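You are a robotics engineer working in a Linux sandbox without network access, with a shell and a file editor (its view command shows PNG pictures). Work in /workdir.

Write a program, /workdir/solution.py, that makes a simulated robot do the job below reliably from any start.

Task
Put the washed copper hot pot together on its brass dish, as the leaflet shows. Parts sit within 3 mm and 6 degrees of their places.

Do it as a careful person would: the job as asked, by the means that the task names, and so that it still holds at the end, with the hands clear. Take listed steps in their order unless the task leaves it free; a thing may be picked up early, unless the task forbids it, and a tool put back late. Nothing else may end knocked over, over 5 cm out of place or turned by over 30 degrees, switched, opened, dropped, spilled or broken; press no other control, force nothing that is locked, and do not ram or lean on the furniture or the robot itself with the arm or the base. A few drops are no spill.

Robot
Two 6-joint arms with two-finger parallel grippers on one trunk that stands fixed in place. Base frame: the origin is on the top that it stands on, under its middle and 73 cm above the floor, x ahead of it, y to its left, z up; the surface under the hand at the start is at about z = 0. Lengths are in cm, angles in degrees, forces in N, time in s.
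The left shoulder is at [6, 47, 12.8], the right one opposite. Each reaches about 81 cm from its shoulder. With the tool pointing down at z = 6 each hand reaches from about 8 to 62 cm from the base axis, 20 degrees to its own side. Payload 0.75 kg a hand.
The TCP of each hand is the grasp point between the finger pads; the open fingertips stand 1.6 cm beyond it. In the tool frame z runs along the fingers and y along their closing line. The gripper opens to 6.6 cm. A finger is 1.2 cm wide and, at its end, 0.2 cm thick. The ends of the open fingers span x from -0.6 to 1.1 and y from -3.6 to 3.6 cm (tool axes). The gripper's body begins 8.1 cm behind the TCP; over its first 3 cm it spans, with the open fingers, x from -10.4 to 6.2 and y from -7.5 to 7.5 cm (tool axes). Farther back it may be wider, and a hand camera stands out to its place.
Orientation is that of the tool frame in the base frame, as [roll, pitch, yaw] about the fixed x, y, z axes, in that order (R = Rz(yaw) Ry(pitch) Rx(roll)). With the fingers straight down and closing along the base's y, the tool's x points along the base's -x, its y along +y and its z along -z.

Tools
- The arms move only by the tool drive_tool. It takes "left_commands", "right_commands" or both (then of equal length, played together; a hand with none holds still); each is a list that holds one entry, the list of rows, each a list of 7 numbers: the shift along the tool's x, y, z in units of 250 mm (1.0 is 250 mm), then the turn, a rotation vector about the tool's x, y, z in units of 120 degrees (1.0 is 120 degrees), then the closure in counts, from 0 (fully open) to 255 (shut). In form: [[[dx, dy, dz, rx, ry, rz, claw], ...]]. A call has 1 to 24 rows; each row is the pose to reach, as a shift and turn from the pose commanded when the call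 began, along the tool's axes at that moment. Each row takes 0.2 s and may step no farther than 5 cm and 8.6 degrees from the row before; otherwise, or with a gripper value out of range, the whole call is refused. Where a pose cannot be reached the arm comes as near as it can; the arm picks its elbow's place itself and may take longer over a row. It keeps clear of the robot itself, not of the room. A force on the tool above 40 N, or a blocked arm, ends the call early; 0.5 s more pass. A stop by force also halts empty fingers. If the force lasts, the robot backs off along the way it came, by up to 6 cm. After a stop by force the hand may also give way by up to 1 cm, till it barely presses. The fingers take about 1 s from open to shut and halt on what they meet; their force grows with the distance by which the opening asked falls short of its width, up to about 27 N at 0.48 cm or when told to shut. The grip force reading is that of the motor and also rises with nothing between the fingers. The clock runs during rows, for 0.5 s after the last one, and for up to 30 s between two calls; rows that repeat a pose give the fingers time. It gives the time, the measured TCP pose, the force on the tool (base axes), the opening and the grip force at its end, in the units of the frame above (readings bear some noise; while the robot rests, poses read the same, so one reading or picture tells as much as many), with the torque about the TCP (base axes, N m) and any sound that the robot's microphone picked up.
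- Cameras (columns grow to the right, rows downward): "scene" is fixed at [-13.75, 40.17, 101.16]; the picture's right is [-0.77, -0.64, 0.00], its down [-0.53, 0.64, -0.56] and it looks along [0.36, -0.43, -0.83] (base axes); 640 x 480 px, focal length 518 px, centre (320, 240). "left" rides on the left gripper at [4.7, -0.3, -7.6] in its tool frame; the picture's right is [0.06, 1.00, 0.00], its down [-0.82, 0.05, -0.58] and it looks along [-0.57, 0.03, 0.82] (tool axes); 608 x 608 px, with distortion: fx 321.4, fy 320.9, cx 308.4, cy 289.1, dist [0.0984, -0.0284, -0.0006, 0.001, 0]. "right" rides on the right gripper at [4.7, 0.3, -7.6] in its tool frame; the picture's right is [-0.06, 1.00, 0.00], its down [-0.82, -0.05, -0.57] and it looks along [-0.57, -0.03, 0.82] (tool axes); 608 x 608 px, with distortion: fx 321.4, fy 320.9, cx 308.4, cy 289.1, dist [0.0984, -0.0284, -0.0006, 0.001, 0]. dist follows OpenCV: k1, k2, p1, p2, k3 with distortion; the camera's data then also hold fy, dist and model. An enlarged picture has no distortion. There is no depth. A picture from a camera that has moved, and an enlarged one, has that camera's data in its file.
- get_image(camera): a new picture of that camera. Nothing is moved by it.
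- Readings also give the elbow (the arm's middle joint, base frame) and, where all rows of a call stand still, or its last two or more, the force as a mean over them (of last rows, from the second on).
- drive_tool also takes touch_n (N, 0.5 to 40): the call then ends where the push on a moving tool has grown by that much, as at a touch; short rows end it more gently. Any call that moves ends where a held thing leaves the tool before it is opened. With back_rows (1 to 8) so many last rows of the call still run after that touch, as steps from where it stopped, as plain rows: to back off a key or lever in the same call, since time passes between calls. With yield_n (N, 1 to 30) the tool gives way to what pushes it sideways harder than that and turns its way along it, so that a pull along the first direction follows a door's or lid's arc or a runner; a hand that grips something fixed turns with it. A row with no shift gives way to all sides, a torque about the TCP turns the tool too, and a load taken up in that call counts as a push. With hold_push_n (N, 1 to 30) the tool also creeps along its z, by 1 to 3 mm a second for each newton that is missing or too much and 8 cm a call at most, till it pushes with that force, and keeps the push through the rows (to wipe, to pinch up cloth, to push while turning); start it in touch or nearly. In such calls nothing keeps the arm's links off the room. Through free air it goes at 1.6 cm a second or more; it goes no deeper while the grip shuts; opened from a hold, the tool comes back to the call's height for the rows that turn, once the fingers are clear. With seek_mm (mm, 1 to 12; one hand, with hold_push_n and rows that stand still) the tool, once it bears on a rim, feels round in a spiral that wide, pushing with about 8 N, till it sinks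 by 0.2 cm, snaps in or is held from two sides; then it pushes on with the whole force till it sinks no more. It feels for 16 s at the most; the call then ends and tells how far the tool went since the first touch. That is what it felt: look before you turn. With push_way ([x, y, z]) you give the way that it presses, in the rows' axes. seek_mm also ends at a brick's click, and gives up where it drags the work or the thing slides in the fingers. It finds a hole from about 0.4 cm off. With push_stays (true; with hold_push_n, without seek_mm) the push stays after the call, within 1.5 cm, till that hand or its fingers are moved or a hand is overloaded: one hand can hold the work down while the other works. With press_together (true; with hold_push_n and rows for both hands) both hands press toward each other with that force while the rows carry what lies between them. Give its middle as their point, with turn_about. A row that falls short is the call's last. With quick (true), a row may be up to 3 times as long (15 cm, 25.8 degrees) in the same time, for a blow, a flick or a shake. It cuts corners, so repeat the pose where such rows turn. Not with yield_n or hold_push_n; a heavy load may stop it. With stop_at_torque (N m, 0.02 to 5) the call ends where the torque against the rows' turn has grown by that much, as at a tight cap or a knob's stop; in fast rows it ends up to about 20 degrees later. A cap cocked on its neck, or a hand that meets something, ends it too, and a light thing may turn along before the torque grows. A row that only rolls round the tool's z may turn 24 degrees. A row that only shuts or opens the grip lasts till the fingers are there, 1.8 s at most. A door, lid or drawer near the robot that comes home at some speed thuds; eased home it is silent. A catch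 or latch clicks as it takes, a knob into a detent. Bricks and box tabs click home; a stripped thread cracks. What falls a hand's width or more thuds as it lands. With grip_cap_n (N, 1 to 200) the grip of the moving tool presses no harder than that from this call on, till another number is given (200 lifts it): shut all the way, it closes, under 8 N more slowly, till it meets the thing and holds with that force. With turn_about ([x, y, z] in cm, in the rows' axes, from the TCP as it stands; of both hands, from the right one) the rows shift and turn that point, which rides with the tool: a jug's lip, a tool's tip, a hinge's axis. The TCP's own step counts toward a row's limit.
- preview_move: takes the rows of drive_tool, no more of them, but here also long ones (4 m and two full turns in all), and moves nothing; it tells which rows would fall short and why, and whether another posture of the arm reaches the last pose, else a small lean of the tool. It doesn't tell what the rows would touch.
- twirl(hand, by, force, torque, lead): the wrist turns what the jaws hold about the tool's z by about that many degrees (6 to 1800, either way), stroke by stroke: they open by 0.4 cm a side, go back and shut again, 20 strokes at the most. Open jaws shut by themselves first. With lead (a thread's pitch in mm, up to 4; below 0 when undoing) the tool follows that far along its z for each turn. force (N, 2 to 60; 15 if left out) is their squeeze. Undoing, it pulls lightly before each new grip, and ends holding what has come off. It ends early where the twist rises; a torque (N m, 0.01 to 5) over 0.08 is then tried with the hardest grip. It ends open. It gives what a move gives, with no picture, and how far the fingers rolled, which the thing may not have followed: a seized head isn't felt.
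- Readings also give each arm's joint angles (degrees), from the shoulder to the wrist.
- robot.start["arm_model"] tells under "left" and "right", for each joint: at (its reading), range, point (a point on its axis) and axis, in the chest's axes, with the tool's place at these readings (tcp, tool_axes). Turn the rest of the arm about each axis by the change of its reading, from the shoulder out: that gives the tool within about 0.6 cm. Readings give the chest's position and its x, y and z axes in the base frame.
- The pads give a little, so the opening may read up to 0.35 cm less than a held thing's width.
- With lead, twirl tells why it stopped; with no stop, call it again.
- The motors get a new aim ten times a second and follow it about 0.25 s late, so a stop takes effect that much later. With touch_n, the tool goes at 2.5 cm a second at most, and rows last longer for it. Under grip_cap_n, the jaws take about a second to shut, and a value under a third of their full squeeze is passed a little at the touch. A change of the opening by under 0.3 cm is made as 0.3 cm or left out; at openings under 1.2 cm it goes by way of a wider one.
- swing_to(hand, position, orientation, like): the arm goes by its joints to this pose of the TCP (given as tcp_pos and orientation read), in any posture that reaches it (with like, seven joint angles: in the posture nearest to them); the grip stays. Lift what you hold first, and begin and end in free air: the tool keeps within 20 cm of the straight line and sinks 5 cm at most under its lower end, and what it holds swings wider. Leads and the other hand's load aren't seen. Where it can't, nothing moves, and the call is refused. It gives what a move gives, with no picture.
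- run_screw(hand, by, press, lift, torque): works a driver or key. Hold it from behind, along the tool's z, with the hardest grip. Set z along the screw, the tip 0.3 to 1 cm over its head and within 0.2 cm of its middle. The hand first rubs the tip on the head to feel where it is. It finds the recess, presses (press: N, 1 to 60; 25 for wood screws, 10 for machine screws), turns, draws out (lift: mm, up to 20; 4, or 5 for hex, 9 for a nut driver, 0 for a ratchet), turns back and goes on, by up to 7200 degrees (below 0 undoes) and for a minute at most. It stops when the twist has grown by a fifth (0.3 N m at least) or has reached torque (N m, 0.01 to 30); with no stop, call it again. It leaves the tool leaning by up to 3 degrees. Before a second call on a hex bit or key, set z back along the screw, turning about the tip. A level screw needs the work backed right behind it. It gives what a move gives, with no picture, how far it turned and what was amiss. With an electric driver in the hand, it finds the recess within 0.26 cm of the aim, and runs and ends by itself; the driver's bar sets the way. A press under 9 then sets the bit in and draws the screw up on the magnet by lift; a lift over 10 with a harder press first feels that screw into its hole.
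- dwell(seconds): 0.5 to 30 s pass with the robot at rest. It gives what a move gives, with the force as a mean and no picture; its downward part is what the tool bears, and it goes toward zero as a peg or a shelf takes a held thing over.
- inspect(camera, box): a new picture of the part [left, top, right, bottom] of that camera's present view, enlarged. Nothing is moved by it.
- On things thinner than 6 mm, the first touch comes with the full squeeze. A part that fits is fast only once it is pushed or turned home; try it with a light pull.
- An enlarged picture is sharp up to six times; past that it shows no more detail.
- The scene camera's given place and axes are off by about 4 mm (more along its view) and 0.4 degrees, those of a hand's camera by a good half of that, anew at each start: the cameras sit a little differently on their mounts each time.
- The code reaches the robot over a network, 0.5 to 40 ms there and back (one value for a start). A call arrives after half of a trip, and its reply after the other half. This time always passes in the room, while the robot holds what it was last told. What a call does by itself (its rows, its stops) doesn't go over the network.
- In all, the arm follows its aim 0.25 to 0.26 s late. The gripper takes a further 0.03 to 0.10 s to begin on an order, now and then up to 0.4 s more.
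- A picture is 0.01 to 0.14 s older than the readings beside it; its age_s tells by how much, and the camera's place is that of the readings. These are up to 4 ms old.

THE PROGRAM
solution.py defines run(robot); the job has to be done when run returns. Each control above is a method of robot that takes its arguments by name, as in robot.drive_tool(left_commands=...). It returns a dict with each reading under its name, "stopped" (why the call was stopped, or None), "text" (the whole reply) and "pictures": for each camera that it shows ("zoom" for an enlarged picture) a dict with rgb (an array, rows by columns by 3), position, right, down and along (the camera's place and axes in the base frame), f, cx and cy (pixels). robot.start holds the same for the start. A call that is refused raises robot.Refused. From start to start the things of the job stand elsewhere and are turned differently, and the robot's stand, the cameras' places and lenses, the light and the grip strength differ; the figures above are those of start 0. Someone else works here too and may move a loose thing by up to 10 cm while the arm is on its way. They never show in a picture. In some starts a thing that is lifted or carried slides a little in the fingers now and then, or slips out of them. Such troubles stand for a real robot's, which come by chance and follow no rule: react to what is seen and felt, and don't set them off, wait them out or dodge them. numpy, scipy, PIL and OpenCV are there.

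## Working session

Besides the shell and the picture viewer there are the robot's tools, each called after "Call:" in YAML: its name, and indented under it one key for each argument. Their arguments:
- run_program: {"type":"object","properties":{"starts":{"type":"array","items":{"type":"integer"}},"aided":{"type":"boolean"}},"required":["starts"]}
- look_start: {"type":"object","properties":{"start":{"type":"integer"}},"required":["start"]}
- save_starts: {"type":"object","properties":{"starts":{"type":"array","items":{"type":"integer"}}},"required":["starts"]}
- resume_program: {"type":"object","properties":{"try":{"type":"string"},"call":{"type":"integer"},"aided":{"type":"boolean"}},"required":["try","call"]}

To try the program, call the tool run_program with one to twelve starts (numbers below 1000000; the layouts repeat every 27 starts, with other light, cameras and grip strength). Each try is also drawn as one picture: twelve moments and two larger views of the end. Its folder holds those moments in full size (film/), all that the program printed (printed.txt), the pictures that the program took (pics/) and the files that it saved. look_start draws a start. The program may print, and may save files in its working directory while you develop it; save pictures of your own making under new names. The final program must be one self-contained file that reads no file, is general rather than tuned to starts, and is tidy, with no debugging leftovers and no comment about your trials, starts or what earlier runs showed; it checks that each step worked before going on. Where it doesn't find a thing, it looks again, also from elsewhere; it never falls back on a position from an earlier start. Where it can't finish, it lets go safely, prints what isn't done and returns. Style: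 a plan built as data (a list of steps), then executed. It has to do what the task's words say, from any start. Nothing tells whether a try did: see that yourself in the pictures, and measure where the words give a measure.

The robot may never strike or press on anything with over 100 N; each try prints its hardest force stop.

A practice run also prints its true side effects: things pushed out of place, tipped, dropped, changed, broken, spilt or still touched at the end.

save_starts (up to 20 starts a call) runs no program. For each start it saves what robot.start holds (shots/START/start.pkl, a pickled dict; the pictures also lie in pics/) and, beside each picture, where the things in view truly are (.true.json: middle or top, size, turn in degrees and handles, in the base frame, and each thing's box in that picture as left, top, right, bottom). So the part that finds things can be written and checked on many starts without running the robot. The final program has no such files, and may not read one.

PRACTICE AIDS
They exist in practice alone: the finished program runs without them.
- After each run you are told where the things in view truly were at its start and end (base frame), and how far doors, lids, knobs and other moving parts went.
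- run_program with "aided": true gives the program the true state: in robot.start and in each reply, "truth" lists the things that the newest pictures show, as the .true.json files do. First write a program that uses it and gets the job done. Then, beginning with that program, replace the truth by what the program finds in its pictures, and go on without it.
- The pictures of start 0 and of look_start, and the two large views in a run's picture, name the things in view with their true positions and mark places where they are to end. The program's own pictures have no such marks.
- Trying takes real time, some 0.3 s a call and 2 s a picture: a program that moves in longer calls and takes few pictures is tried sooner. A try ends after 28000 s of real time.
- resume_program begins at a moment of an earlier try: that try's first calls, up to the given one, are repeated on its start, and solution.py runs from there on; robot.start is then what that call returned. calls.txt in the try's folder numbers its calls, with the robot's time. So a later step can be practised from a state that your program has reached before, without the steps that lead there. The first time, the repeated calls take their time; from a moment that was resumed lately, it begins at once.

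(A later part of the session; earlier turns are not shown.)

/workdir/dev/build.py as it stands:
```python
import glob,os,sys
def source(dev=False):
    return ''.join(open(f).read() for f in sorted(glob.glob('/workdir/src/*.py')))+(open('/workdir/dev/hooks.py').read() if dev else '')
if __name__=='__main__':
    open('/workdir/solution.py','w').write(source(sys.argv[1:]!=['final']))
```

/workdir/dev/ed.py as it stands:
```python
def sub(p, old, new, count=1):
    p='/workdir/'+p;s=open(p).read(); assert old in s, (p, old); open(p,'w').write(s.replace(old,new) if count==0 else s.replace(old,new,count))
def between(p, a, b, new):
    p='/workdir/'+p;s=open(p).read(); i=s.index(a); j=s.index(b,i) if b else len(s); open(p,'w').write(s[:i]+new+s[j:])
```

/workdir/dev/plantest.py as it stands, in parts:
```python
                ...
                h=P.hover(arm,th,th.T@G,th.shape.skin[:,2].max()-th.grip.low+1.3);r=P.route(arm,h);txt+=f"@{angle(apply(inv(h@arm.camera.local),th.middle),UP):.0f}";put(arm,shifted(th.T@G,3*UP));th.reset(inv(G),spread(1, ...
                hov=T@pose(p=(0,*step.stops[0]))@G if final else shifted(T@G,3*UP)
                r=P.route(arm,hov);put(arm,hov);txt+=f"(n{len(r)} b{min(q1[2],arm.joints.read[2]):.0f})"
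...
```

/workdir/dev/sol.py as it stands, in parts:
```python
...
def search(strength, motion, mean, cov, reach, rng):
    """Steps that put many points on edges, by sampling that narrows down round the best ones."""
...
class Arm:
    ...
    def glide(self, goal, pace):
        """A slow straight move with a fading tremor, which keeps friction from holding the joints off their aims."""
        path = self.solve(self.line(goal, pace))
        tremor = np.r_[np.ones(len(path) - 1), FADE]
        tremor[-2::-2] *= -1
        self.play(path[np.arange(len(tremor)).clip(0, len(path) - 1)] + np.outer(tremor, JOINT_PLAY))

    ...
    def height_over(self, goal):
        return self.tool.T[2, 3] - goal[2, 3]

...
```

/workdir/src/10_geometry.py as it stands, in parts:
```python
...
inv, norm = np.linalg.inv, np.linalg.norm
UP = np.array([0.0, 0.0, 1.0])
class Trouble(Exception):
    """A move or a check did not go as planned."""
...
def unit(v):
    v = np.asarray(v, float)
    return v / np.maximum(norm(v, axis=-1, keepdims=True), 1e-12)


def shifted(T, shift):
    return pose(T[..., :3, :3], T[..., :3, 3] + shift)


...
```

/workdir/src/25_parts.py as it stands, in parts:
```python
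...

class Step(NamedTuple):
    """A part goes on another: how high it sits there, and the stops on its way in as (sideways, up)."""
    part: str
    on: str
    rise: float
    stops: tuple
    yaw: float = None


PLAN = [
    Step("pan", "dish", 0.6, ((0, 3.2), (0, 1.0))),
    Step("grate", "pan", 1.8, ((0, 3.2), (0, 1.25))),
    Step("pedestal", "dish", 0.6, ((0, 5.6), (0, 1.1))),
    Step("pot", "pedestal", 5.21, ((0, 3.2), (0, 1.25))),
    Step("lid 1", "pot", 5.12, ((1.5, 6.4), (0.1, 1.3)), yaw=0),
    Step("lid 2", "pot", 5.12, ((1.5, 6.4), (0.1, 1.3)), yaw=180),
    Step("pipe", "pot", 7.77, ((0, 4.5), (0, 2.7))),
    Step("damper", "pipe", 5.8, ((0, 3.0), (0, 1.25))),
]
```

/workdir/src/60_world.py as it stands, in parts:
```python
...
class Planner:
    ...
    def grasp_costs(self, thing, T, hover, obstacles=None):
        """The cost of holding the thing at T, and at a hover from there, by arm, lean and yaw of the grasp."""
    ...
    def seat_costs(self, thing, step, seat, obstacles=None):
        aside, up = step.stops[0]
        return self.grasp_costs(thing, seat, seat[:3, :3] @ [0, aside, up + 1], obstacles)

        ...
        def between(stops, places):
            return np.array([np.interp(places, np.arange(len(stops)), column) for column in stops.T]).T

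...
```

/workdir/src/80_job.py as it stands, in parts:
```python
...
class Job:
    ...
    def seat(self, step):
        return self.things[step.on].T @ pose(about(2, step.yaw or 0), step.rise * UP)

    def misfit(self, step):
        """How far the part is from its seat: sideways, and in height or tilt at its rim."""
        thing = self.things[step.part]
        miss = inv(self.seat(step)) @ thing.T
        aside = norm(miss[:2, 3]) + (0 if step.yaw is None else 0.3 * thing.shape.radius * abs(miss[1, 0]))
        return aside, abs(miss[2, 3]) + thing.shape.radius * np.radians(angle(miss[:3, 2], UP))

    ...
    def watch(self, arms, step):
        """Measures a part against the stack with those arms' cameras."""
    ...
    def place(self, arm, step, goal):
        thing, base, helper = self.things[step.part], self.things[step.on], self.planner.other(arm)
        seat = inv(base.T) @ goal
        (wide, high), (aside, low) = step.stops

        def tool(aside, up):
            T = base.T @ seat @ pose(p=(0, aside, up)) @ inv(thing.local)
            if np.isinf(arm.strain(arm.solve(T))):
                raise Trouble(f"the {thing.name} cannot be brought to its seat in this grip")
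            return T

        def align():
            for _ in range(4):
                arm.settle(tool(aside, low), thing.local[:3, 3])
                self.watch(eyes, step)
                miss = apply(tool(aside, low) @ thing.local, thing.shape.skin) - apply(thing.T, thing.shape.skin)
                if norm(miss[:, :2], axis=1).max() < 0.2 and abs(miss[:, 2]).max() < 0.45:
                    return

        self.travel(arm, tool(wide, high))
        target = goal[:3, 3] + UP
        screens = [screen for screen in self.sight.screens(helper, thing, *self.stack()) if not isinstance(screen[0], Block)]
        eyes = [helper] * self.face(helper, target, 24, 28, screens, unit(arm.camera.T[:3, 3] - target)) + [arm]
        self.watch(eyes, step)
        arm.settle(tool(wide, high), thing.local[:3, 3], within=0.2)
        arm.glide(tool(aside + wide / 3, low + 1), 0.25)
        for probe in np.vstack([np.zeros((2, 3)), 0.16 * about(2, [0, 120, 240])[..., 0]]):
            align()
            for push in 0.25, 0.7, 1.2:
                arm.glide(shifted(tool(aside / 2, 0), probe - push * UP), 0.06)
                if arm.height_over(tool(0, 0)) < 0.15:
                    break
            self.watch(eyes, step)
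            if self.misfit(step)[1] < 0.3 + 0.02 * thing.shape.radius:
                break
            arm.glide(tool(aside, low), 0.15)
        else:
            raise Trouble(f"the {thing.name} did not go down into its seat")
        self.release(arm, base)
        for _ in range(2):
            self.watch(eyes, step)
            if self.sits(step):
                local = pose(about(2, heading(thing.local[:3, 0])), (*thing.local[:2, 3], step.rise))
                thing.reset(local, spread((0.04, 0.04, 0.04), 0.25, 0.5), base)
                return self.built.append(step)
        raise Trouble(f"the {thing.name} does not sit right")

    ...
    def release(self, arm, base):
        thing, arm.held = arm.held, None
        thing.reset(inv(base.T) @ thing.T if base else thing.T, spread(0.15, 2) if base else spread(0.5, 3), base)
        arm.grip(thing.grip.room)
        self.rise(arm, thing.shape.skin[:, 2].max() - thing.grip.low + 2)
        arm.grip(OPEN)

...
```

```bash
cd /workdir && for s in 204 205 207 209; do echo == $s; awk '/PLACE pot/{f=1} /release/{f=0} f' runs/021_start$s/log.txt | grep "glide\|watch\|settle\|PLACE\|route" | cut -c1-140 | sed 's/sd \[.*//; s/watch None//' | head -24; done
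```

```text
== 204
[207] PLACE pot right
[207]   route right 33 to [30.99 -8.59 18.91] zmax 20.2 q [57. 24. 71. -2. 76. 10.]
[209]   route left 30 to [36.83  6.95 19.71] zmax 26.0 q [-35.  30.  72. -51.  72.  97.]
[213]    rel [0.09 0.01 4.18] tilt 1.7 yaw 101.4 
[215]   settle 2 calls, off [0.06 0.01 0.01] 0.3 sag [ 0.11 -0.65 -0.72 -0.37  0.01 -0.02]
[217]   settle 1 calls, off [0.08 0.06 0.18] 0.2 sag [ 0.15 -0.63 -0.59 -0.4  -0.05 -0.  ]
[219]    rel [0.08 0.18 1.62] tilt 0.5 yaw 105.8 
[220]   settle 1 calls, off [-0.05  0.08 -0.15] 0.0 sag [ 0.08 -0.71 -0.64 -0.37  0.06 -0.08]
[222]    rel [-0.07  0.17  1.09] tilt 0.1 yaw 105.0 
[223]   glide off [-0.03  0.02  0.25] lag-sag [ 0.02  0.28  0.01 -0.16  0.05  0.33]
[225]    rel [-0.02  0.15 -0.01] tilt 0.3 yaw 105.5 
== 205
[141] PLACE pot right
[141]   route right 51 to [ 39.7  -11.06  18.99] zmax 20.7 q [ 46.  25.  70.   2.  65. -10.]
[144]   route left 26 to [39.53  5.77 20.04] zmax 25.4 q [-37.  26.  78. -48.  54.  82.]
[148]    rel [0.25 0.04 3.65] tilt 0.6 yaw -152.8 
[150]   settle 2 calls, off [ 0.01 -0.13 -0.26] 0.3 sag [-0.31 -1.16 -0.48  0.53 -0.05 -0.31]
[154]   settle 3 calls, off [ 0.04 -0.07 -0.07] 0.1 sag [-0.17 -1.2  -0.63  0.55 -0.24 -0.04]
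[156]    rel [0.18 0.06 1.36] tilt 0.3 yaw -145.1 
[158]   settle 2 calls, off [-0.04  0.   -0.09] 0.2 sag [-0.2  -1.27 -0.77  0.64 -0.27 -0.28]
[160]    rel [-0.02  0.06  1.15] tilt 0.1 yaw -150.3 
[161]   glide off [0.17 0.06 0.95] lag-sag [ 0.11  0.82  0.31 -0.08  0.29 -0.12]
[162]   glide off [0.21 0.13 1.4 ] lag-sag [ 0.18  1.14  0.6  -0.34  0.15  0.14]
[163]   glide off [0.29 0.25 1.92] lag-sag [ 0.09  1.42  1.06 -0.18  0.02 -0.26]
[165]    rel [0.52 0.66 0.73] tilt 2.4 yaw -150.4 
[166]   glide off [-0.09 -0.11  0.35] lag-sag [-0.06  0.49 -0.11  0.17 -0.08 -0.3 ]
[167]   settle 1 calls, off [-0.06 -0.07  0.09] 0.3 sag [-0.25 -1.23 -0.74  0.76 -0.4  -0.46]
[169]    rel [-0.01  0.04  1.31] tilt 0.3 yaw -149.8 
[170]   glide off [0.28 0.23 1.  ] lag-sag [ 0.1   0.49  0.86 -0.19  0.16 -0.05]
[171]   glide off [0.25 0.18 1.44] lag-sag [ 0.16  1.13  0.66 -0.31  0.3   0.03]
[172]   glide off [0.29 0.28 1.95] lag-sag [ 0.04  1.47  1.03 -0.1   0.11 -0.24]
[174]    rel [0.4  0.43 0.79] tilt 0.6 yaw -150.7 
[175]   glide off [ 0.16  0.03 -0.29] lag-sag [ 0.12 -0.37 -0.03 -0.06  0.38  0.27]
[179]   settle 4 calls, off [ 0.    0.08 -0.09] 0.1 sag [-0.21 -1.71 -0.46  0.79 -0.13 -0.38]
[181]    rel [0.15 0.16 1.12] tilt 0.7 yaw -150.0 
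[184]   settle 3 calls, off [0.08 0.01 0.18] 0.2 sag [-0.18 -1.27 -0.8   0.73 -0.15 -0.34]
== 207
[158] PLACE pot right
[158]   route right 52 to [40.99 -9.74 18.98] zmax 20.7 q [ 45.  28.  65.   5.  67. -14.]
[161]   route left 29 to [44.3   3.66 15.31] zmax 25.7 q [-35.  44.  63. -57.  64. 105.]
[165]    rel [0.24 0.28 3.92] tilt 1.3 yaw -105.3 
[167]   settle 2 calls, off [0.   0.1  0.09] 0.1 sag [-0.17 -0.9  -0.75  0.66 -0.42 -0.25]
[174]   settle 6 calls, off [-0.14 -0.25 -0.27] 0.9 sag [-0.22 -1.67 -0.21  0.65 -0.73 -0.28]
[176]    rel [ 0.14 -0.19  1.14] tilt 0.6 yaw -100.3 
[179]   settle 3 calls, off [-0.09 -0.   -0.04] 0.2 sag [-0.19 -1.58 -0.18  0.61 -0.62 -0.27]
[181]    rel [ 0.03 -0.17  1.21] tilt 0.1 yaw -104.2 
[182]   settle 1 calls, off [ 0.04 -0.04  0.11] 0.2 sag [-0.13 -1.48 -0.25  0.55 -0.56 -0.21]
[184]    rel [ 0.07 -0.02  1.34] tilt 0.2 yaw -104.2 
[184]   settle 0 calls, off [ 0.03 -0.07  0.09] 0.7 sag [-0.13 -1.48 -0.25  0.55 -0.56 -0.21]
[186]    rel [ 0.09 -0.01  1.34] tilt 0.3 yaw -103.8 
[187]   glide off [ 0.26 -0.    0.95] lag-sag [ 0.15  0.73  0.43  0.24  0.11 -0.28]
[188]   glide off [0.26 0.02 1.39] lag-sag [ 0.09  1.15  0.53  0.34  0.11 -0.21]
[189]   glide off [0.29 0.07 1.88] lag-sag [0.16 1.64 0.58 0.1  0.26 0.26]
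[191]    rel [0.07 0.72 0.67] tilt 2.8 yaw -103.9 
[192]   glide off [ 0.06 -0.08  0.21] lag-sag [ 0.16  0.3  -0.16 -0.12  0.22  0.14]
[192]   settle 0 calls, off [ 0.09 -0.03  0.21] 0.4 sag [-0.13 -1.48 -0.25  0.55 -0.56 -0.21]
[194]    rel [0.15 0.13 1.41] tilt 1.1 yaw -104.8 
[200]   settle 6 calls, off [ 0.04  0.02 -0.16] 0.1 sag [-0.19 -1.73 -0.24  0.59 -0.61 -0.13]
[202]    rel [0.03 0.03 1.08] tilt 0.1 yaw -105.2 
[203]   glide off [ 0.11 -0.03  0.89] lag-sag [ 0.13  0.79  0.26 -0.02 -0.01 -0.34]
[204]   glide off [0.22 0.09 1.36] lag-sag [ 0.05  1.07  0.61  0.2   0.09 -0.32]
== 209
[151] PLACE pot right
[151]   route right 47 to [42.69 -6.81 18.98] zmax 20.8 q [47. 29. 67.  1. 56. -4.]
[154]   route left 29 to [45.14  6.59 15.03] zmax 25.2 q [-30.  41.  70. -65.  62.  98.]
[158]    rel [ 0.07 -0.24  3.94] tilt 1.0 yaw 179.8 
[159]   settle 1 calls, off [-0.03  0.05  0.19] 0.1 sag [-0.08 -1.05 -0.29  0.27 -0.5  -0.35]
[161]   settle 1 calls, off [-0.04 -0.06  0.09] 0.3 sag [-0.13 -1.   -0.25  0.41 -0.62 -0.39]
[163]    rel [ 0.01 -0.12  1.56] tilt 0.5 yaw 178.2 
[164]   settle 1 calls, off [-0.02 -0.03 -0.15] 0.3 sag [-0.11 -1.1  -0.21  0.37 -0.69 -0.32]
[166]    rel [-0.09 -0.04  1.11] tilt 0.2 yaw 179.9 
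[167]   glide off [0.18 0.04 0.23] lag-sag [ 0.17 -0.04  0.4  -0.22 -0.06  0.33]
[169]    rel [ 0.06 -0.02 -0.02] tilt 0.3 yaw 179.7 
```

```bash
cd /workdir && cat > /tmp/c.py <<'E'
import re,glob
for run in sorted(glob.glob('runs/021*')+glob.glob('runs/018_start20[23]')):
    part=None;seq=[];out=[];air=True
    for l in open(run+'/log.txt'):
        m=re.search(r'PLACE (\w+)',l)
        if m: part=m.group(1);seq=[];air=True
        elif 'PICK' in l or 'RECOVER' in l: part=None
        elif part and 'glide off' in l and air: seq.append(float(re.search(r'off \[(.*?)\]',l).group(1).split()[2]))
        elif part and 'watch' in l and seq:
            if len(seq)>1: out.append(part+':'+'/'.join(f'{z-p:.2f}' for z,p in zip(seq,(.25,.7,1.2))))
            seq=[];air=False
        elif 'settle' in l: air=True;seq=[]
    print(run[-3:],*out)
E
python3 /tmp/c.py
```

```text
202 pan:0.36/0.06 pedestal:0.26/0.17/-0.03 lid:0.19/-0.11 lid:0.26/-0.01
203 pan:0.24/0.22/0.16 pan:0.44/0.35/0.19 pan:0.36/0.32/-0.04 pedestal:0.45/-0.03 lid:0.48/0.27/-0.08 pipe:0.23/-0.04
200 grate:0.22/0.04 lid:0.25/-0.05
201 pan:0.18/-0.03 grate:0.25/0.12 pedestal:0.49/0.18/-0.05
204 pedestal:0.60/0.49/0.51 pedestal:0.58/0.52/0.48 pedestal:0.57/0.59/0.50 pedestal:0.23/0.03 lid:0.25/-0.10 lid:0.20/-0.09
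205 pot:0.70/0.70/0.72 pot:0.75/0.74/0.75 pot:0.74/0.73/0.74 pot:0.34/0.06
206 pot:0.69/0.07 lid:0.40/-0.05
207 pan:0.52/0.46/0.34 pan:0.36/0.24/0.05 pedestal:0.19/-0.02 pot:0.70/0.69/0.68 pot:0.64/0.66/0.65 pot:0.67/0.65/0.66 pot:0.70/0.69/0.70 pot:0.23/-0.03
208 pan:0.23/0.04 grate:0.33/0.07 pot:0.70/0.50/0.04 lid:0.44/0.29/0.27 lid:0.47/0.48/0.44 lid:0.50/0.46/0.46 lid:0.51/0.34/0.33 lid:0.58/0.51/0.43 lid:0.47/0.43/0.42 lid:0.47/0.42/0.28
209 pan:0.22/0.15 grate:0.45/0.02 lid:0.48/0.25/0.23 lid:0.31/-0.06 pipe:0.18/-0.07
```

```bash
cd /workdir && python3 - <<'E'
import sys; sys.path.insert(0,'dev')
from ed import *
between('src/80_job.py','        for probe in np.vstack','        self.release(arm, base)','''        for _ in range(5):
            align()
            heights = [np.inf]
            for push in 0.25, 0.7, 1.2:
                arm.glide(shifted(tool(0, 0), -push * UP), 0.06)
                heights.append(arm.height_over(tool(0, 0)))
                if not 0.15 < heights[-1] < heights[-2] - 0.04:
                    break
            self.watch(eyes, step)
            if self.misfit(step)[1] < 0.3 + 0.02 * thing.shape.radius:
                break
            seat[:2, 3] -= 0.11 * unit((inv(base.T) @ thing.T)[:2, 3])
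            arm.glide(tool(0, low), 0.15)
        else:
            raise Trouble(f"the {thing.name} did not go down into its seat")
''')
sub('src/80_job.py','(wide, high), (aside, low) = step.stops','wide, high, low = step.aside, step.high, step.low')
sub('src/80_job.py','tool(aside, low)','tool(0, low)',0)
sub('src/80_job.py','tool(aside + wide / 3, low + 1)','tool(wide / 3, low + 1)')
between('src/25_parts.py','class Step(','',"""class Step(NamedTuple):
    \"\"\"A part goes on another.\"\"\"
    part: str
    on: str
    rise: float         # how high it sits there
    high: float         # how far over that it arrives
    low: float          # and is lined up
    aside: float = 0.0  # how far from the middle it arrives
    yaw: float = None   # its turn, where that matters


PLAN = [
    Step("pan", "dish", 0.6, 3.2, 1.0),
    Step("grate", "pan", 1.8, 3.2, 1.25),
    Step("pedestal", "dish", 0.6, 5.6, 1.1),
    Step("pot", "pedestal", 5.21, 3.2, 1.25),
    Step("lid 1", "pot", 5.1, 6.4, 1.3, aside=1.5, yaw=0),
    Step("lid 2", "pot", 5.1, 6.4, 1.3, aside=1.5, yaw=180),
    Step("pipe", "pot", 7.75, 4.5, 2.7),
    Step("damper", "pipe", 5.8, 3.0, 1.25),
]
""")
sub('src/60_world.py','''        aside, up = step.stops[0]
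        return self.grasp_costs(thing, seat, seat[:3, :3] @ [0, aside, up + 1], obstacles)''','''        return self.grasp_costs(thing, seat, seat[:3, :3] @ [0, step.aside, step.high + 1], obstacles)''')
sub('dev/plantest.py','*step.stops[0]','step.aside,step.high')
E
grep -n "stops" src/80_job.py; sed -n '/def place/,/def set_down/p' src/80_job.py; python3 dev/build.py
```

```text
    def place(self, arm, step, goal):
        thing, base, helper = self.things[step.part], self.things[step.on], self.planner.other(arm)
        seat = inv(base.T) @ goal
        wide, high, low = step.aside, step.high, step.low

        def tool(aside, up):
            T = base.T @ seat @ pose(p=(0, aside, up)) @ inv(thing.local)
            if np.isinf(arm.strain(arm.solve(T))):
                raise Trouble(f"the {thing.name} cannot be brought to its seat in this grip")
            return T

        def align():
            for _ in range(4):
                arm.settle(tool(0, low), thing.local[:3, 3])
                self.watch(eyes, step)
                miss = apply(tool(0, low) @ thing.local, thing.shape.skin) - apply(thing.T, thing.shape.skin)
                if norm(miss[:, :2], axis=1).max() < 0.2 and abs(miss[:, 2]).max() < 0.45:
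                    return

        self.travel(arm, tool(wide, high))
        target = goal[:3, 3] + UP
        screens = [screen for screen in self.sight.screens(helper, thing, *self.stack()) if not isinstance(screen[0], Block)]
        eyes = [helper] * self.face(helper, target, 24, 28, screens, unit(arm.camera.T[:3, 3] - target)) + [arm]
        self.watch(eyes, step)
        arm.settle(tool(wide, high), thing.local[:3, 3], within=0.2)
        arm.glide(tool(wide / 3, low + 1), 0.25)
        for _ in range(5):
            align()
            heights = [np.inf]
            for push in 0.25, 0.7, 1.2:
                arm.glide(shifted(tool(0, 0), -push * UP), 0.06)
                heights.append(arm.height_over(tool(0, 0)))
                if not 0.15 < heights[-1] < heights[-2] - 0.04:
                    break
            self.watch(eyes, step)
            if self.misfit(step)[1] < 0.3 + 0.02 * thing.shape.radius:
                break
            seat[:2, 3] -= 0.11 * unit((inv(base.T) @ thing.T)[:2, 3])
            arm.glide(tool(0, low), 0.15)
        else:
            raise Trouble(f"the {thing.name} did not go down into its seat")
        self.release(arm, base)
        for _ in range(2):
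            self.watch(eyes, step)
            if self.sits(step):
                local = pose(about(2, heading(thing.local[:3, 0])), (*thing.local[:2, 3], step.rise))
                thing.reset(local, spread((0.04, 0.04, 0.04), 0.25, 0.5), base)
                return self.built.append(step)
        raise Trouble(f"the {thing.name} does not sit right")

    def set_down(self, arm, goal):
```

Call:
run_program:
  starts: [204,208,210,211,212,213,214,215,216,217]

```text
start 204: the program ran to its end; ended at 748 s after 364 calls; force stops 1, the hardest at 40 N; side effects: none; picture: runs/023_start204/film.png
truly, at the start (base frame, cm): brass dish middle [31.1, -8.9, 1.7], turned 10.0 degrees; ash pan middle [26.4, 10.9, 2.1], turned 137.0 degrees; charcoal grate middle [13.5, -14.6, 0.8], turned 41.0 degrees; copper pedestal middle [43.4, 8.5, 3.8], turned 115.0 degrees; copper pot middle [37.2, -48.6, 5.8], turned 91.0 degrees; half lid middle [38.5, 32.4, 2.3], turned 88.0 degrees; half lid middle [18.3, 27.0, 2.3], turned -32.0 degrees; chimney pipe middle [24.1, -50.2, 4.1], turned -76.0 degrees; damper middle [15.3, -36.1, 2.1], turned 123.0 degrees; white prep board middle [34.2, -10.3, 0.4], turned -90.0 degrees
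truly, at the end (base frame, cm): brass dish middle [31.1, -8.9, 1.7], turned 10.0 degrees; copper pedestal middle [31.1, -8.8, 4.4], turned 119.0 degrees; copper pot middle [31.0, -8.8, 11.6], turned 108.0 degrees; half lid middle [35.2, -7.6, 13.3], turned -72.0 degrees; half lid middle [26.8, -10.1, 13.3], turned 108.0 degrees; chimney pipe middle [31.0, -8.6, 17.7], turned -13.0 degrees; damper middle [31.0, -8.5, 21.8], turned -39.0 degrees
Setback: the right arm was stopped on its way.
The hot pot stands assembled on its dish.
calls 364 pics 130 wall 515 cpu 44 clock 748.0

start 208: the program ran to its end; ended at 1385 s after 693 calls; force stops 0; side effects: none; picture: runs/023_start208/film.png
truly, at the start (base frame, cm): brass dish middle [29.1, 12.4, 1.7], turned 2.0 degrees; ash pan middle [22.8, -4.8, 2.1], turned -99.0 degrees; charcoal grate middle [20.6, -18.7, 1.6], turned -30.0 degrees; copper pedestal middle [47.5, 15.7, 3.8], turned 78.0 degrees; copper pot middle [40.7, -35.3, 5.8], turned -88.0 degrees; half lid middle [46.3, 30.6, 2.3], turned -38.0 degrees; half lid middle [18.3, 33.0, 2.3], turned -24.0 degrees; chimney pipe middle [27.0, -30.0, 4.1], turned -69.0 degrees; damper middle [25.9, -43.4, 2.4], turned 56.0 degrees; white prep board middle [35.5, -1.3, 0.4], turned -90.0 degrees; hot pot leaflet middle [66.9, -2.6, 13.3], turned -89.0 degrees
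truly, at the end (base frame, cm): brass dish middle [29.0, 12.4, 1.7], turned 2.0 degrees; ash pan middle [29.1, 12.4, 2.7], turned -84.0 degrees; copper pedestal middle [29.0, 12.5, 4.4], turned 59.0 degrees; copper pot middle [28.9, 12.6, 11.6], turned 33.0 degrees; half lid middle [26.5, 16.2, 13.3], turned 33.0 degrees; half lid middle [31.4, 8.9, 13.3], turned -147.0 degrees; chimney pipe middle [28.9, 12.4, 17.7], turned -142.0 degrees; damper middle [28.9, 12.3, 21.8], turned 12.0 degrees
Setback: the grate is not where it was.
Setback: the lid 1 did not go down into its seat.
Setback: the lid 1 cannot be brought to its seat in this grip.
Setback: the lid 1 cannot be brought to its seat in this grip.
Setback: the lid 1 left the fingers.
Setback: the lid 2 left the fingers.
The hot pot stands assembled on its dish.
calls 693 pics 247 wall 1013 cpu 81 clock 1384.5

start 210: the program ran to its end; ended at 743 s after 378 calls; force stops 0; side effects: none; picture: runs/023_start210/film.png
truly, at the start (base frame, cm): brass dish middle [30.2, -10.6, 1.7], turned 170.0 degrees; ash pan middle [20.0, 10.1, 2.1], turned -89.0 degrees; charcoal grate middle [8.8, -26.4, 0.8], turned 57.0 degrees; copper pedestal middle [47.7, -3.5, 3.8], turned -17.0 degrees; copper pot middle [42.3, -42.2, 5.8], turned -76.0 degrees; half lid middle [43.2, 13.4, 2.3], turned -155.0 degrees; half lid middle [19.1, 25.0, 2.3], turned 172.0 degrees; chimney pipe middle [24.8, -54.7, 4.1], turned -76.0 degrees; damper middle [16.9, -37.3, 2.1], turned 90.0 degrees; white prep board middle [35.3, -12.0, 0.4], turned -89.0 degrees
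truly, at the end (base frame, cm): brass dish middle [30.2, -10.6, 1.7], turned 170.0 degrees; copper pedestal middle [30.2, -10.5, 4.4], turned -21.0 degrees; copper pot middle [30.3, -10.4, 11.6], turned 38.0 degrees; half lid middle [27.5, -7.0, 13.3], turned 38.0 degrees; half lid middle [33.1, -13.9, 13.3], turned -142.0 degrees; chimney pipe middle [30.4, -10.4, 17.7], turned 7.0 degrees; damper middle [30.4, -10.5, 21.8], turned -90.0 degrees; white prep board middle [35.3, -12.0, 0.4], turned -89.0 degrees
The hot pot stands assembled on its dish.
calls 378 pics 136 wall 528 cpu 44 clock 742.7

start 211: the program ran to its end; ended at 732 s after 358 calls; force stops 0; side effects: none; picture: runs/023_start211/film.png
truly, at the start (base frame, cm): brass dish middle [39.2, -5.0, 1.7], turned 11.0 degrees; ash pan middle [21.9, -11.5, 2.1], turned -107.0 degrees; charcoal grate middle [19.4, 9.3, 1.6], turned 97.0 degrees; copper pedestal middle [34.2, 11.9, 3.8], turned 112.0 degrees; copper pot middle [41.6, -24.8, 5.8], turned 1.0 degrees; half lid middle [47.1, 31.3, 2.3], turned -21.0 degrees; half lid middle [17.7, 32.2, 2.3], turned -135.0 degrees; chimney pipe middle [21.4, -44.4, 4.1], turned 84.0 degrees; damper middle [13.3, -29.2, 1.6], turned -112.0 degrees; white prep board middle [35.5, -1.9, 0.4], turned -89.0 degrees; hot pot leaflet middle [65.8, -2.0, 13.3], turned -88.0 degrees
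truly, at the end (base frame, cm): brass dish middle [39.2, -5.0, 1.7], turned 11.0 degrees; copper pedestal middle [39.2, -4.9, 4.4], turned 55.0 degrees; copper pot middle [39.2, -4.8, 11.6], turned -45.0 degrees; half lid middle [42.2, -1.6, 13.3], turned -44.0 degrees; half lid middle [36.1, -8.0, 13.3], turned 135.0 degrees; chimney pipe middle [39.1, -4.8, 17.7], turned -97.0 degrees; damper middle [39.0, -4.8, 21.8], turned -37.0 degrees
The hot pot stands assembled on its dish.
calls 358 pics 127 wall 499 cpu 45 clock 732.5

start 212: the program ran to its end; ended at 813 s after 388 calls; force stops 0; side effects: none; picture: runs/023_start212/film.png
truly, at the start (base frame, cm): brass dish middle [44.8, 3.6, 1.7], turned -88.0 degrees; ash pan middle [19.2, 29.9, 2.1], turned -62.0 degrees; charcoal grate middle [24.9, 13.4, 1.6], turned 145.0 degrees; copper pedestal middle [30.2, 0.8, 3.8], turned -170.0 degrees; copper pot middle [41.0, -23.5, 5.8], turned 95.0 degrees; half lid middle [48.7, 47.2, 2.3], turned -53.0 degrees; half lid middle [26.1, 45.5, 2.3], turned -1.0 degrees; chimney pipe middle [12.8, -24.3, 3.3], turned 100.0 degrees; damper middle [19.4, -34.6, 2.4], turned -134.0 degrees; white prep board middle [36.0, 6.2, 0.4], turned -90.0 degrees; hot pot leaflet middle [66.3, 9.2, 13.3], turned -90.0 degrees
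truly, at the end (base frame, cm): brass dish middle [44.9, 3.5, 1.7], turned -88.0 degrees; copper pedestal middle [44.9, 3.5, 4.4], turned -150.0 degrees; copper pot middle [44.9, 3.5, 11.6], turned 132.0 degrees; half lid middle [48.1, 6.5, 13.3], turned -48.0 degrees; half lid middle [41.6, 0.6, 13.3], turned 132.0 degrees; chimney pipe middle [44.7, 3.5, 17.7], turned 134.0 degrees; damper middle [44.7, 3.4, 21.8], turned -15.0 degrees
Setback: the pipe is not where it was.
The hot pot stands assembled on its dish.
calls 388 pics 133 wall 552 cpu 54 clock 812.5

start 213: the program ran to its end; ended at 794 s after 400 calls; force stops 0; side effects: none; picture: runs/023_start213/film.png
truly, at the start (base frame, cm): brass dish middle [40.0, -7.2, 1.7], turned 100.0 degrees; ash pan middle [9.3, 2.3, 1.3], turned 17.0 degrees; charcoal grate middle [25.2, -39.9, 1.6], turned 105.0 degrees; copper pedestal middle [30.8, 9.8, 3.8], turned 9.0 degrees; copper pot middle [42.9, -31.1, 5.8], turned 84.0 degrees; half lid middle [41.3, 35.2, 2.3], turned 40.0 degrees; half lid middle [18.2, 26.5, 2.3], turned 32.0 degrees; chimney pipe middle [19.6, -46.0, 4.1], turned -114.0 degrees; damper middle [17.9, -10.9, 2.4], turned -102.0 degrees; white prep board middle [33.8, -5.5, 0.4], turned -89.0 degrees; hot pot leaflet middle [65.6, -5.0, 13.3], turned -93.0 degrees
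truly, at the end (base frame, cm): brass dish middle [40.1, -7.1, 1.7], turned 100.0 degrees; copper pedestal middle [40.1, -7.0, 4.4], turned 37.0 degrees; copper pot middle [40.1, -7.0, 11.6], turned 119.0 degrees; half lid middle [36.3, -9.2, 13.3], turned 119.0 degrees; half lid middle [44.0, -4.9, 13.3], turned -61.0 degrees; chimney pipe middle [40.2, -7.0, 17.7], turned 81.0 degrees; damper middle [40.2, -7.0, 21.8], turned -43.0 degrees
The hot pot stands assembled on its dish.
calls 400 pics 145 wall 620 cpu 49 clock 793.9

start 214: the program ran to its end; ended at 1122 s after 589 calls; force stops 0; side effects: none; picture: runs/023_start214/film.png
truly, at the start (base frame, cm): brass dish middle [32.1, -12.5, 1.7], turned 176.0 degrees; ash pan middle [17.1, -2.8, 1.9], turned 109.0 degrees; charcoal grate middle [8.3, -11.1, 0.8], turned -20.0 degrees; copper pedestal middle [47.8, 0.3, 3.8], turned -160.0 degrees; copper pot middle [40.6, -40.8, 5.8], turned 71.0 degrees; half lid middle [45.2, 30.5, 2.3], turned 44.0 degrees; half lid middle [19.9, 24.5, 2.3], turned 11.0 degrees; chimney pipe middle [19.0, -56.8, 3.8], turned -93.0 degrees; damper middle [16.4, -32.7, 2.0], turned 47.0 degrees; white prep board middle [35.5, -11.0, 0.4], turned -90.0 degrees; hot pot leaflet middle [65.6, -12.6, 13.3], turned -90.0 degrees
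truly, at the end (base frame, cm): brass dish middle [32.2, -12.4, 1.7], turned 175.0 degrees; copper pedestal middle [32.3, -12.4, 4.4], turned 141.0 degrees; copper pot middle [32.3, -12.4, 11.6], turned 32.0 degrees; half lid middle [34.6, -16.0, 13.3], turned -148.0 degrees; half lid middle [30.0, -8.6, 13.3], turned 32.0 degrees; chimney pipe middle [32.2, -12.4, 17.7], turned 9.0 degrees; damper middle [32.3, -12.3, 21.8], turned -104.0 degrees
Setback: the lid 1 does not sit right.
Setback: the lid 1 did not go down into its seat.
Setback: no clear way for the right arm.
Setback: the lid 1 does not sit right.
Setback: no clear way for the right arm.
Setback: no clear way for the right arm.
Setback: no clear way for the right arm.
The hot pot stands assembled on its dish.
calls 589 pics 204 wall 842 cpu 79 clock 1122.5

start 215: the program ran to its end; ended at 1309 s after 649 calls; force stops 0; side effects: none; picture: runs/023_start215/film.png
truly, at the start (base frame, cm): brass dish middle [37.7, -9.7, 1.7], turned 56.0 degrees; ash pan middle [8.1, -12.8, 1.3], turned 115.0 degrees; charcoal grate middle [17.1, -10.2, 1.4], turned -54.0 degrees; copper pedestal middle [35.6, 8.3, 3.8], turned -1.0 degrees; copper pot middle [40.0, -36.5, 5.8], turned -90.0 degrees; half lid middle [50.9, 22.4, 2.3], turned -65.0 degrees; half lid middle [27.8, 27.1, 2.3], turned -136.0 degrees; chimney pipe middle [25.5, -37.2, 4.1], turned 5.0 degrees; damper middle [24.4, -27.9, 2.4], turned -134.0 degrees; white prep board middle [35.5, -11.0, 0.4], turned -90.0 degrees; hot pot leaflet middle [66.4, -9.7, 13.3], turned -89.0 degrees
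truly, at the end (base frame, cm): brass dish middle [37.6, -9.7, 1.7], turned 56.0 degrees; ash pan middle [37.7, -9.7, 2.7], turned 80.0 degrees; copper pedestal middle [37.5, -9.7, 4.4], turned -54.0 degrees; copper pot middle [37.5, -9.7, 11.6], turned -122.0 degrees; half lid middle [41.1, -12.1, 13.3], turned -122.0 degrees; half lid middle [33.8, -7.2, 13.3], turned 57.0 degrees; chimney pipe middle [37.4, -9.6, 17.7], turned 16.0 degrees; damper middle [37.4, -9.6, 21.8], turned 134.0 degrees
Setback: the lid 1 cannot be brought to its seat in this grip.
Setback: the lid 1 did not go down into its seat.
Setback: the lid 2 did not go down into its seat.
Setback: no clear way for the right arm.
Setback: no clear way for the right arm.
The hot pot stands assembled on its dish.
calls 649 pics 236 wall 1033 cpu 83 clock 1309.1

start 216: the program ran to its end; ended at 712 s after 369 calls; force stops 0; side effects: none; picture: runs/023_start216/film.png
truly, at the start (base frame, cm): brass dish middle [43.1, -15.2, 1.7], turned -90.0 degrees; ash pan middle [19.3, -2.8, 2.1], turned -56.0 degrees; charcoal grate middle [23.2, -29.6, 1.6], turned -54.0 degrees; copper pedestal middle [39.0, 0.8, 3.8], turned -48.0 degrees; copper pot middle [36.6, -50.9, 5.8], turned 1.0 degrees; half lid middle [49.8, 22.4, 2.3], turned 83.0 degrees; half lid middle [19.3, 22.4, 2.3], turned -163.0 degrees; chimney pipe middle [25.6, -18.6, 4.1], turned 153.0 degrees; damper middle [15.8, -62.5, 1.6], turned 100.0 degrees
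truly, at the end (base frame, cm): brass dish middle [43.1, -15.2, 1.7], turned -90.0 degrees; ash pan middle [43.1, -15.2, 2.7], turned -58.0 degrees; copper pedestal middle [43.2, -15.1, 4.4], turned -66.0 degrees; copper pot middle [43.2, -15.1, 11.6], turned 17.0 degrees; half lid middle [41.9, -10.8, 13.3], turned 17.0 degrees; half lid middle [44.5, -19.4, 13.3], turned -163.0 degrees; chimney pipe middle [43.2, -15.2, 17.7], turned 153.0 degrees; damper middle [43.3, -15.2, 21.8], turned -33.0 degrees; white prep board middle [35.6, -14.1, 0.4], turned -89.0 degrees
Setback: the pan was not seen over its seat.
The hot pot stands assembled on its dish.
calls 369 pics 133 wall 499 cpu 43 clock 712.0

start 217: the program ran to its end; ended at 868 s after 441 calls; force stops 0; side effects: none; picture: runs/023_start217/film.png
truly, at the start (base frame, cm): brass dish middle [34.9, -0.7, 1.7], turned -91.0 degrees; ash pan middle [21.3, -2.6, 2.1], turned 113.0 degrees; charcoal grate middle [19.3, -12.0, 1.6], turned -179.0 degrees; copper pedestal middle [49.4, 5.7, 3.8], turned -97.0 degrees; copper pot middle [41.1, -24.3, 5.8], turned 76.0 degrees; half lid middle [45.3, 41.4, 2.3], turned 58.0 degrees; half lid middle [20.8, 38.6, 2.3], turned 101.0 degrees; chimney pipe middle [23.7, -36.1, 4.1], turned 112.0 degrees; damper middle [7.7, -27.4, 1.6], turned 122.0 degrees; white prep board middle [34.9, -0.7, 0.4], turned -91.0 degrees; hot pot leaflet middle [66.0, 0.4, 13.3], turned -92.0 degrees
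truly, at the end (base frame, cm): brass dish middle [34.9, -0.7, 1.7], turned -91.0 degrees; copper pot middle [34.9, -0.6, 11.6], turned 124.0 degrees; half lid middle [31.3, -3.1, 13.3], turned 124.0 degrees; half lid middle [38.6, 1.8, 13.3], turned -56.0 degrees; chimney pipe middle [35.0, -0.5, 17.7], turned 40.0 degrees; damper middle [35.0, -0.6, 21.8], turned -10.0 degrees
truly, parts that move: brown carton back bottom flap turns from 90 (shut) to 0 (open) degrees: 0 at the start, 0 to 0 on the way, 0 at the end; brown carton front bottom flap turns from 90 (shut) to 0 (open) degrees: 0 at the start, 0 to 0 on the way, 0 at the end
Setback: the pot is turned otherwise than it seemed.
Setback: a pose was out of the left arm's reach.
Setback: a pose was out of the left arm's reach.
Setback: a pose was out of the left arm's reach.
Setback: a pose was out of the left arm's reach.
Setback: a pose was out of the left arm's reach.
Setback: a pose was out of the left arm's reach.
The hot pot stands assembled on its dish.
calls 441 pics 164 wall 593 cpu 48 clock 868.5
```

```bash
cd /workdir; ls; wc -l src/*.py; ls runs | tail -15; cat dev/sum.sh
```

```text
dev
pics
runs
shots
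solution.py
src
start0
   91 src/10_geometry.py
  142 src/20_shapes.py
  100 src/25_parts.py
  155 src/30_vision.py
  109 src/35_search.py
   76 src/40_belief.py
  196 src/50_arm.py
  272 src/60_world.py
  132 src/70_sight.py
  332 src/80_job.py
 1605 total
021_start206
021_start207
021_start208
021_start209
022_start0
023_start204
023_start208
023_start210
023_start211
023_start212
023_start213
023_start214
023_start215
023_start216
023_start217
#!/bin/bash
# brief view of runs
for d in "$@"; do echo "== $d"; grep "TROUBLE\|SETDOWN\|Error" $d/log.txt | cut -c1-170; done
```

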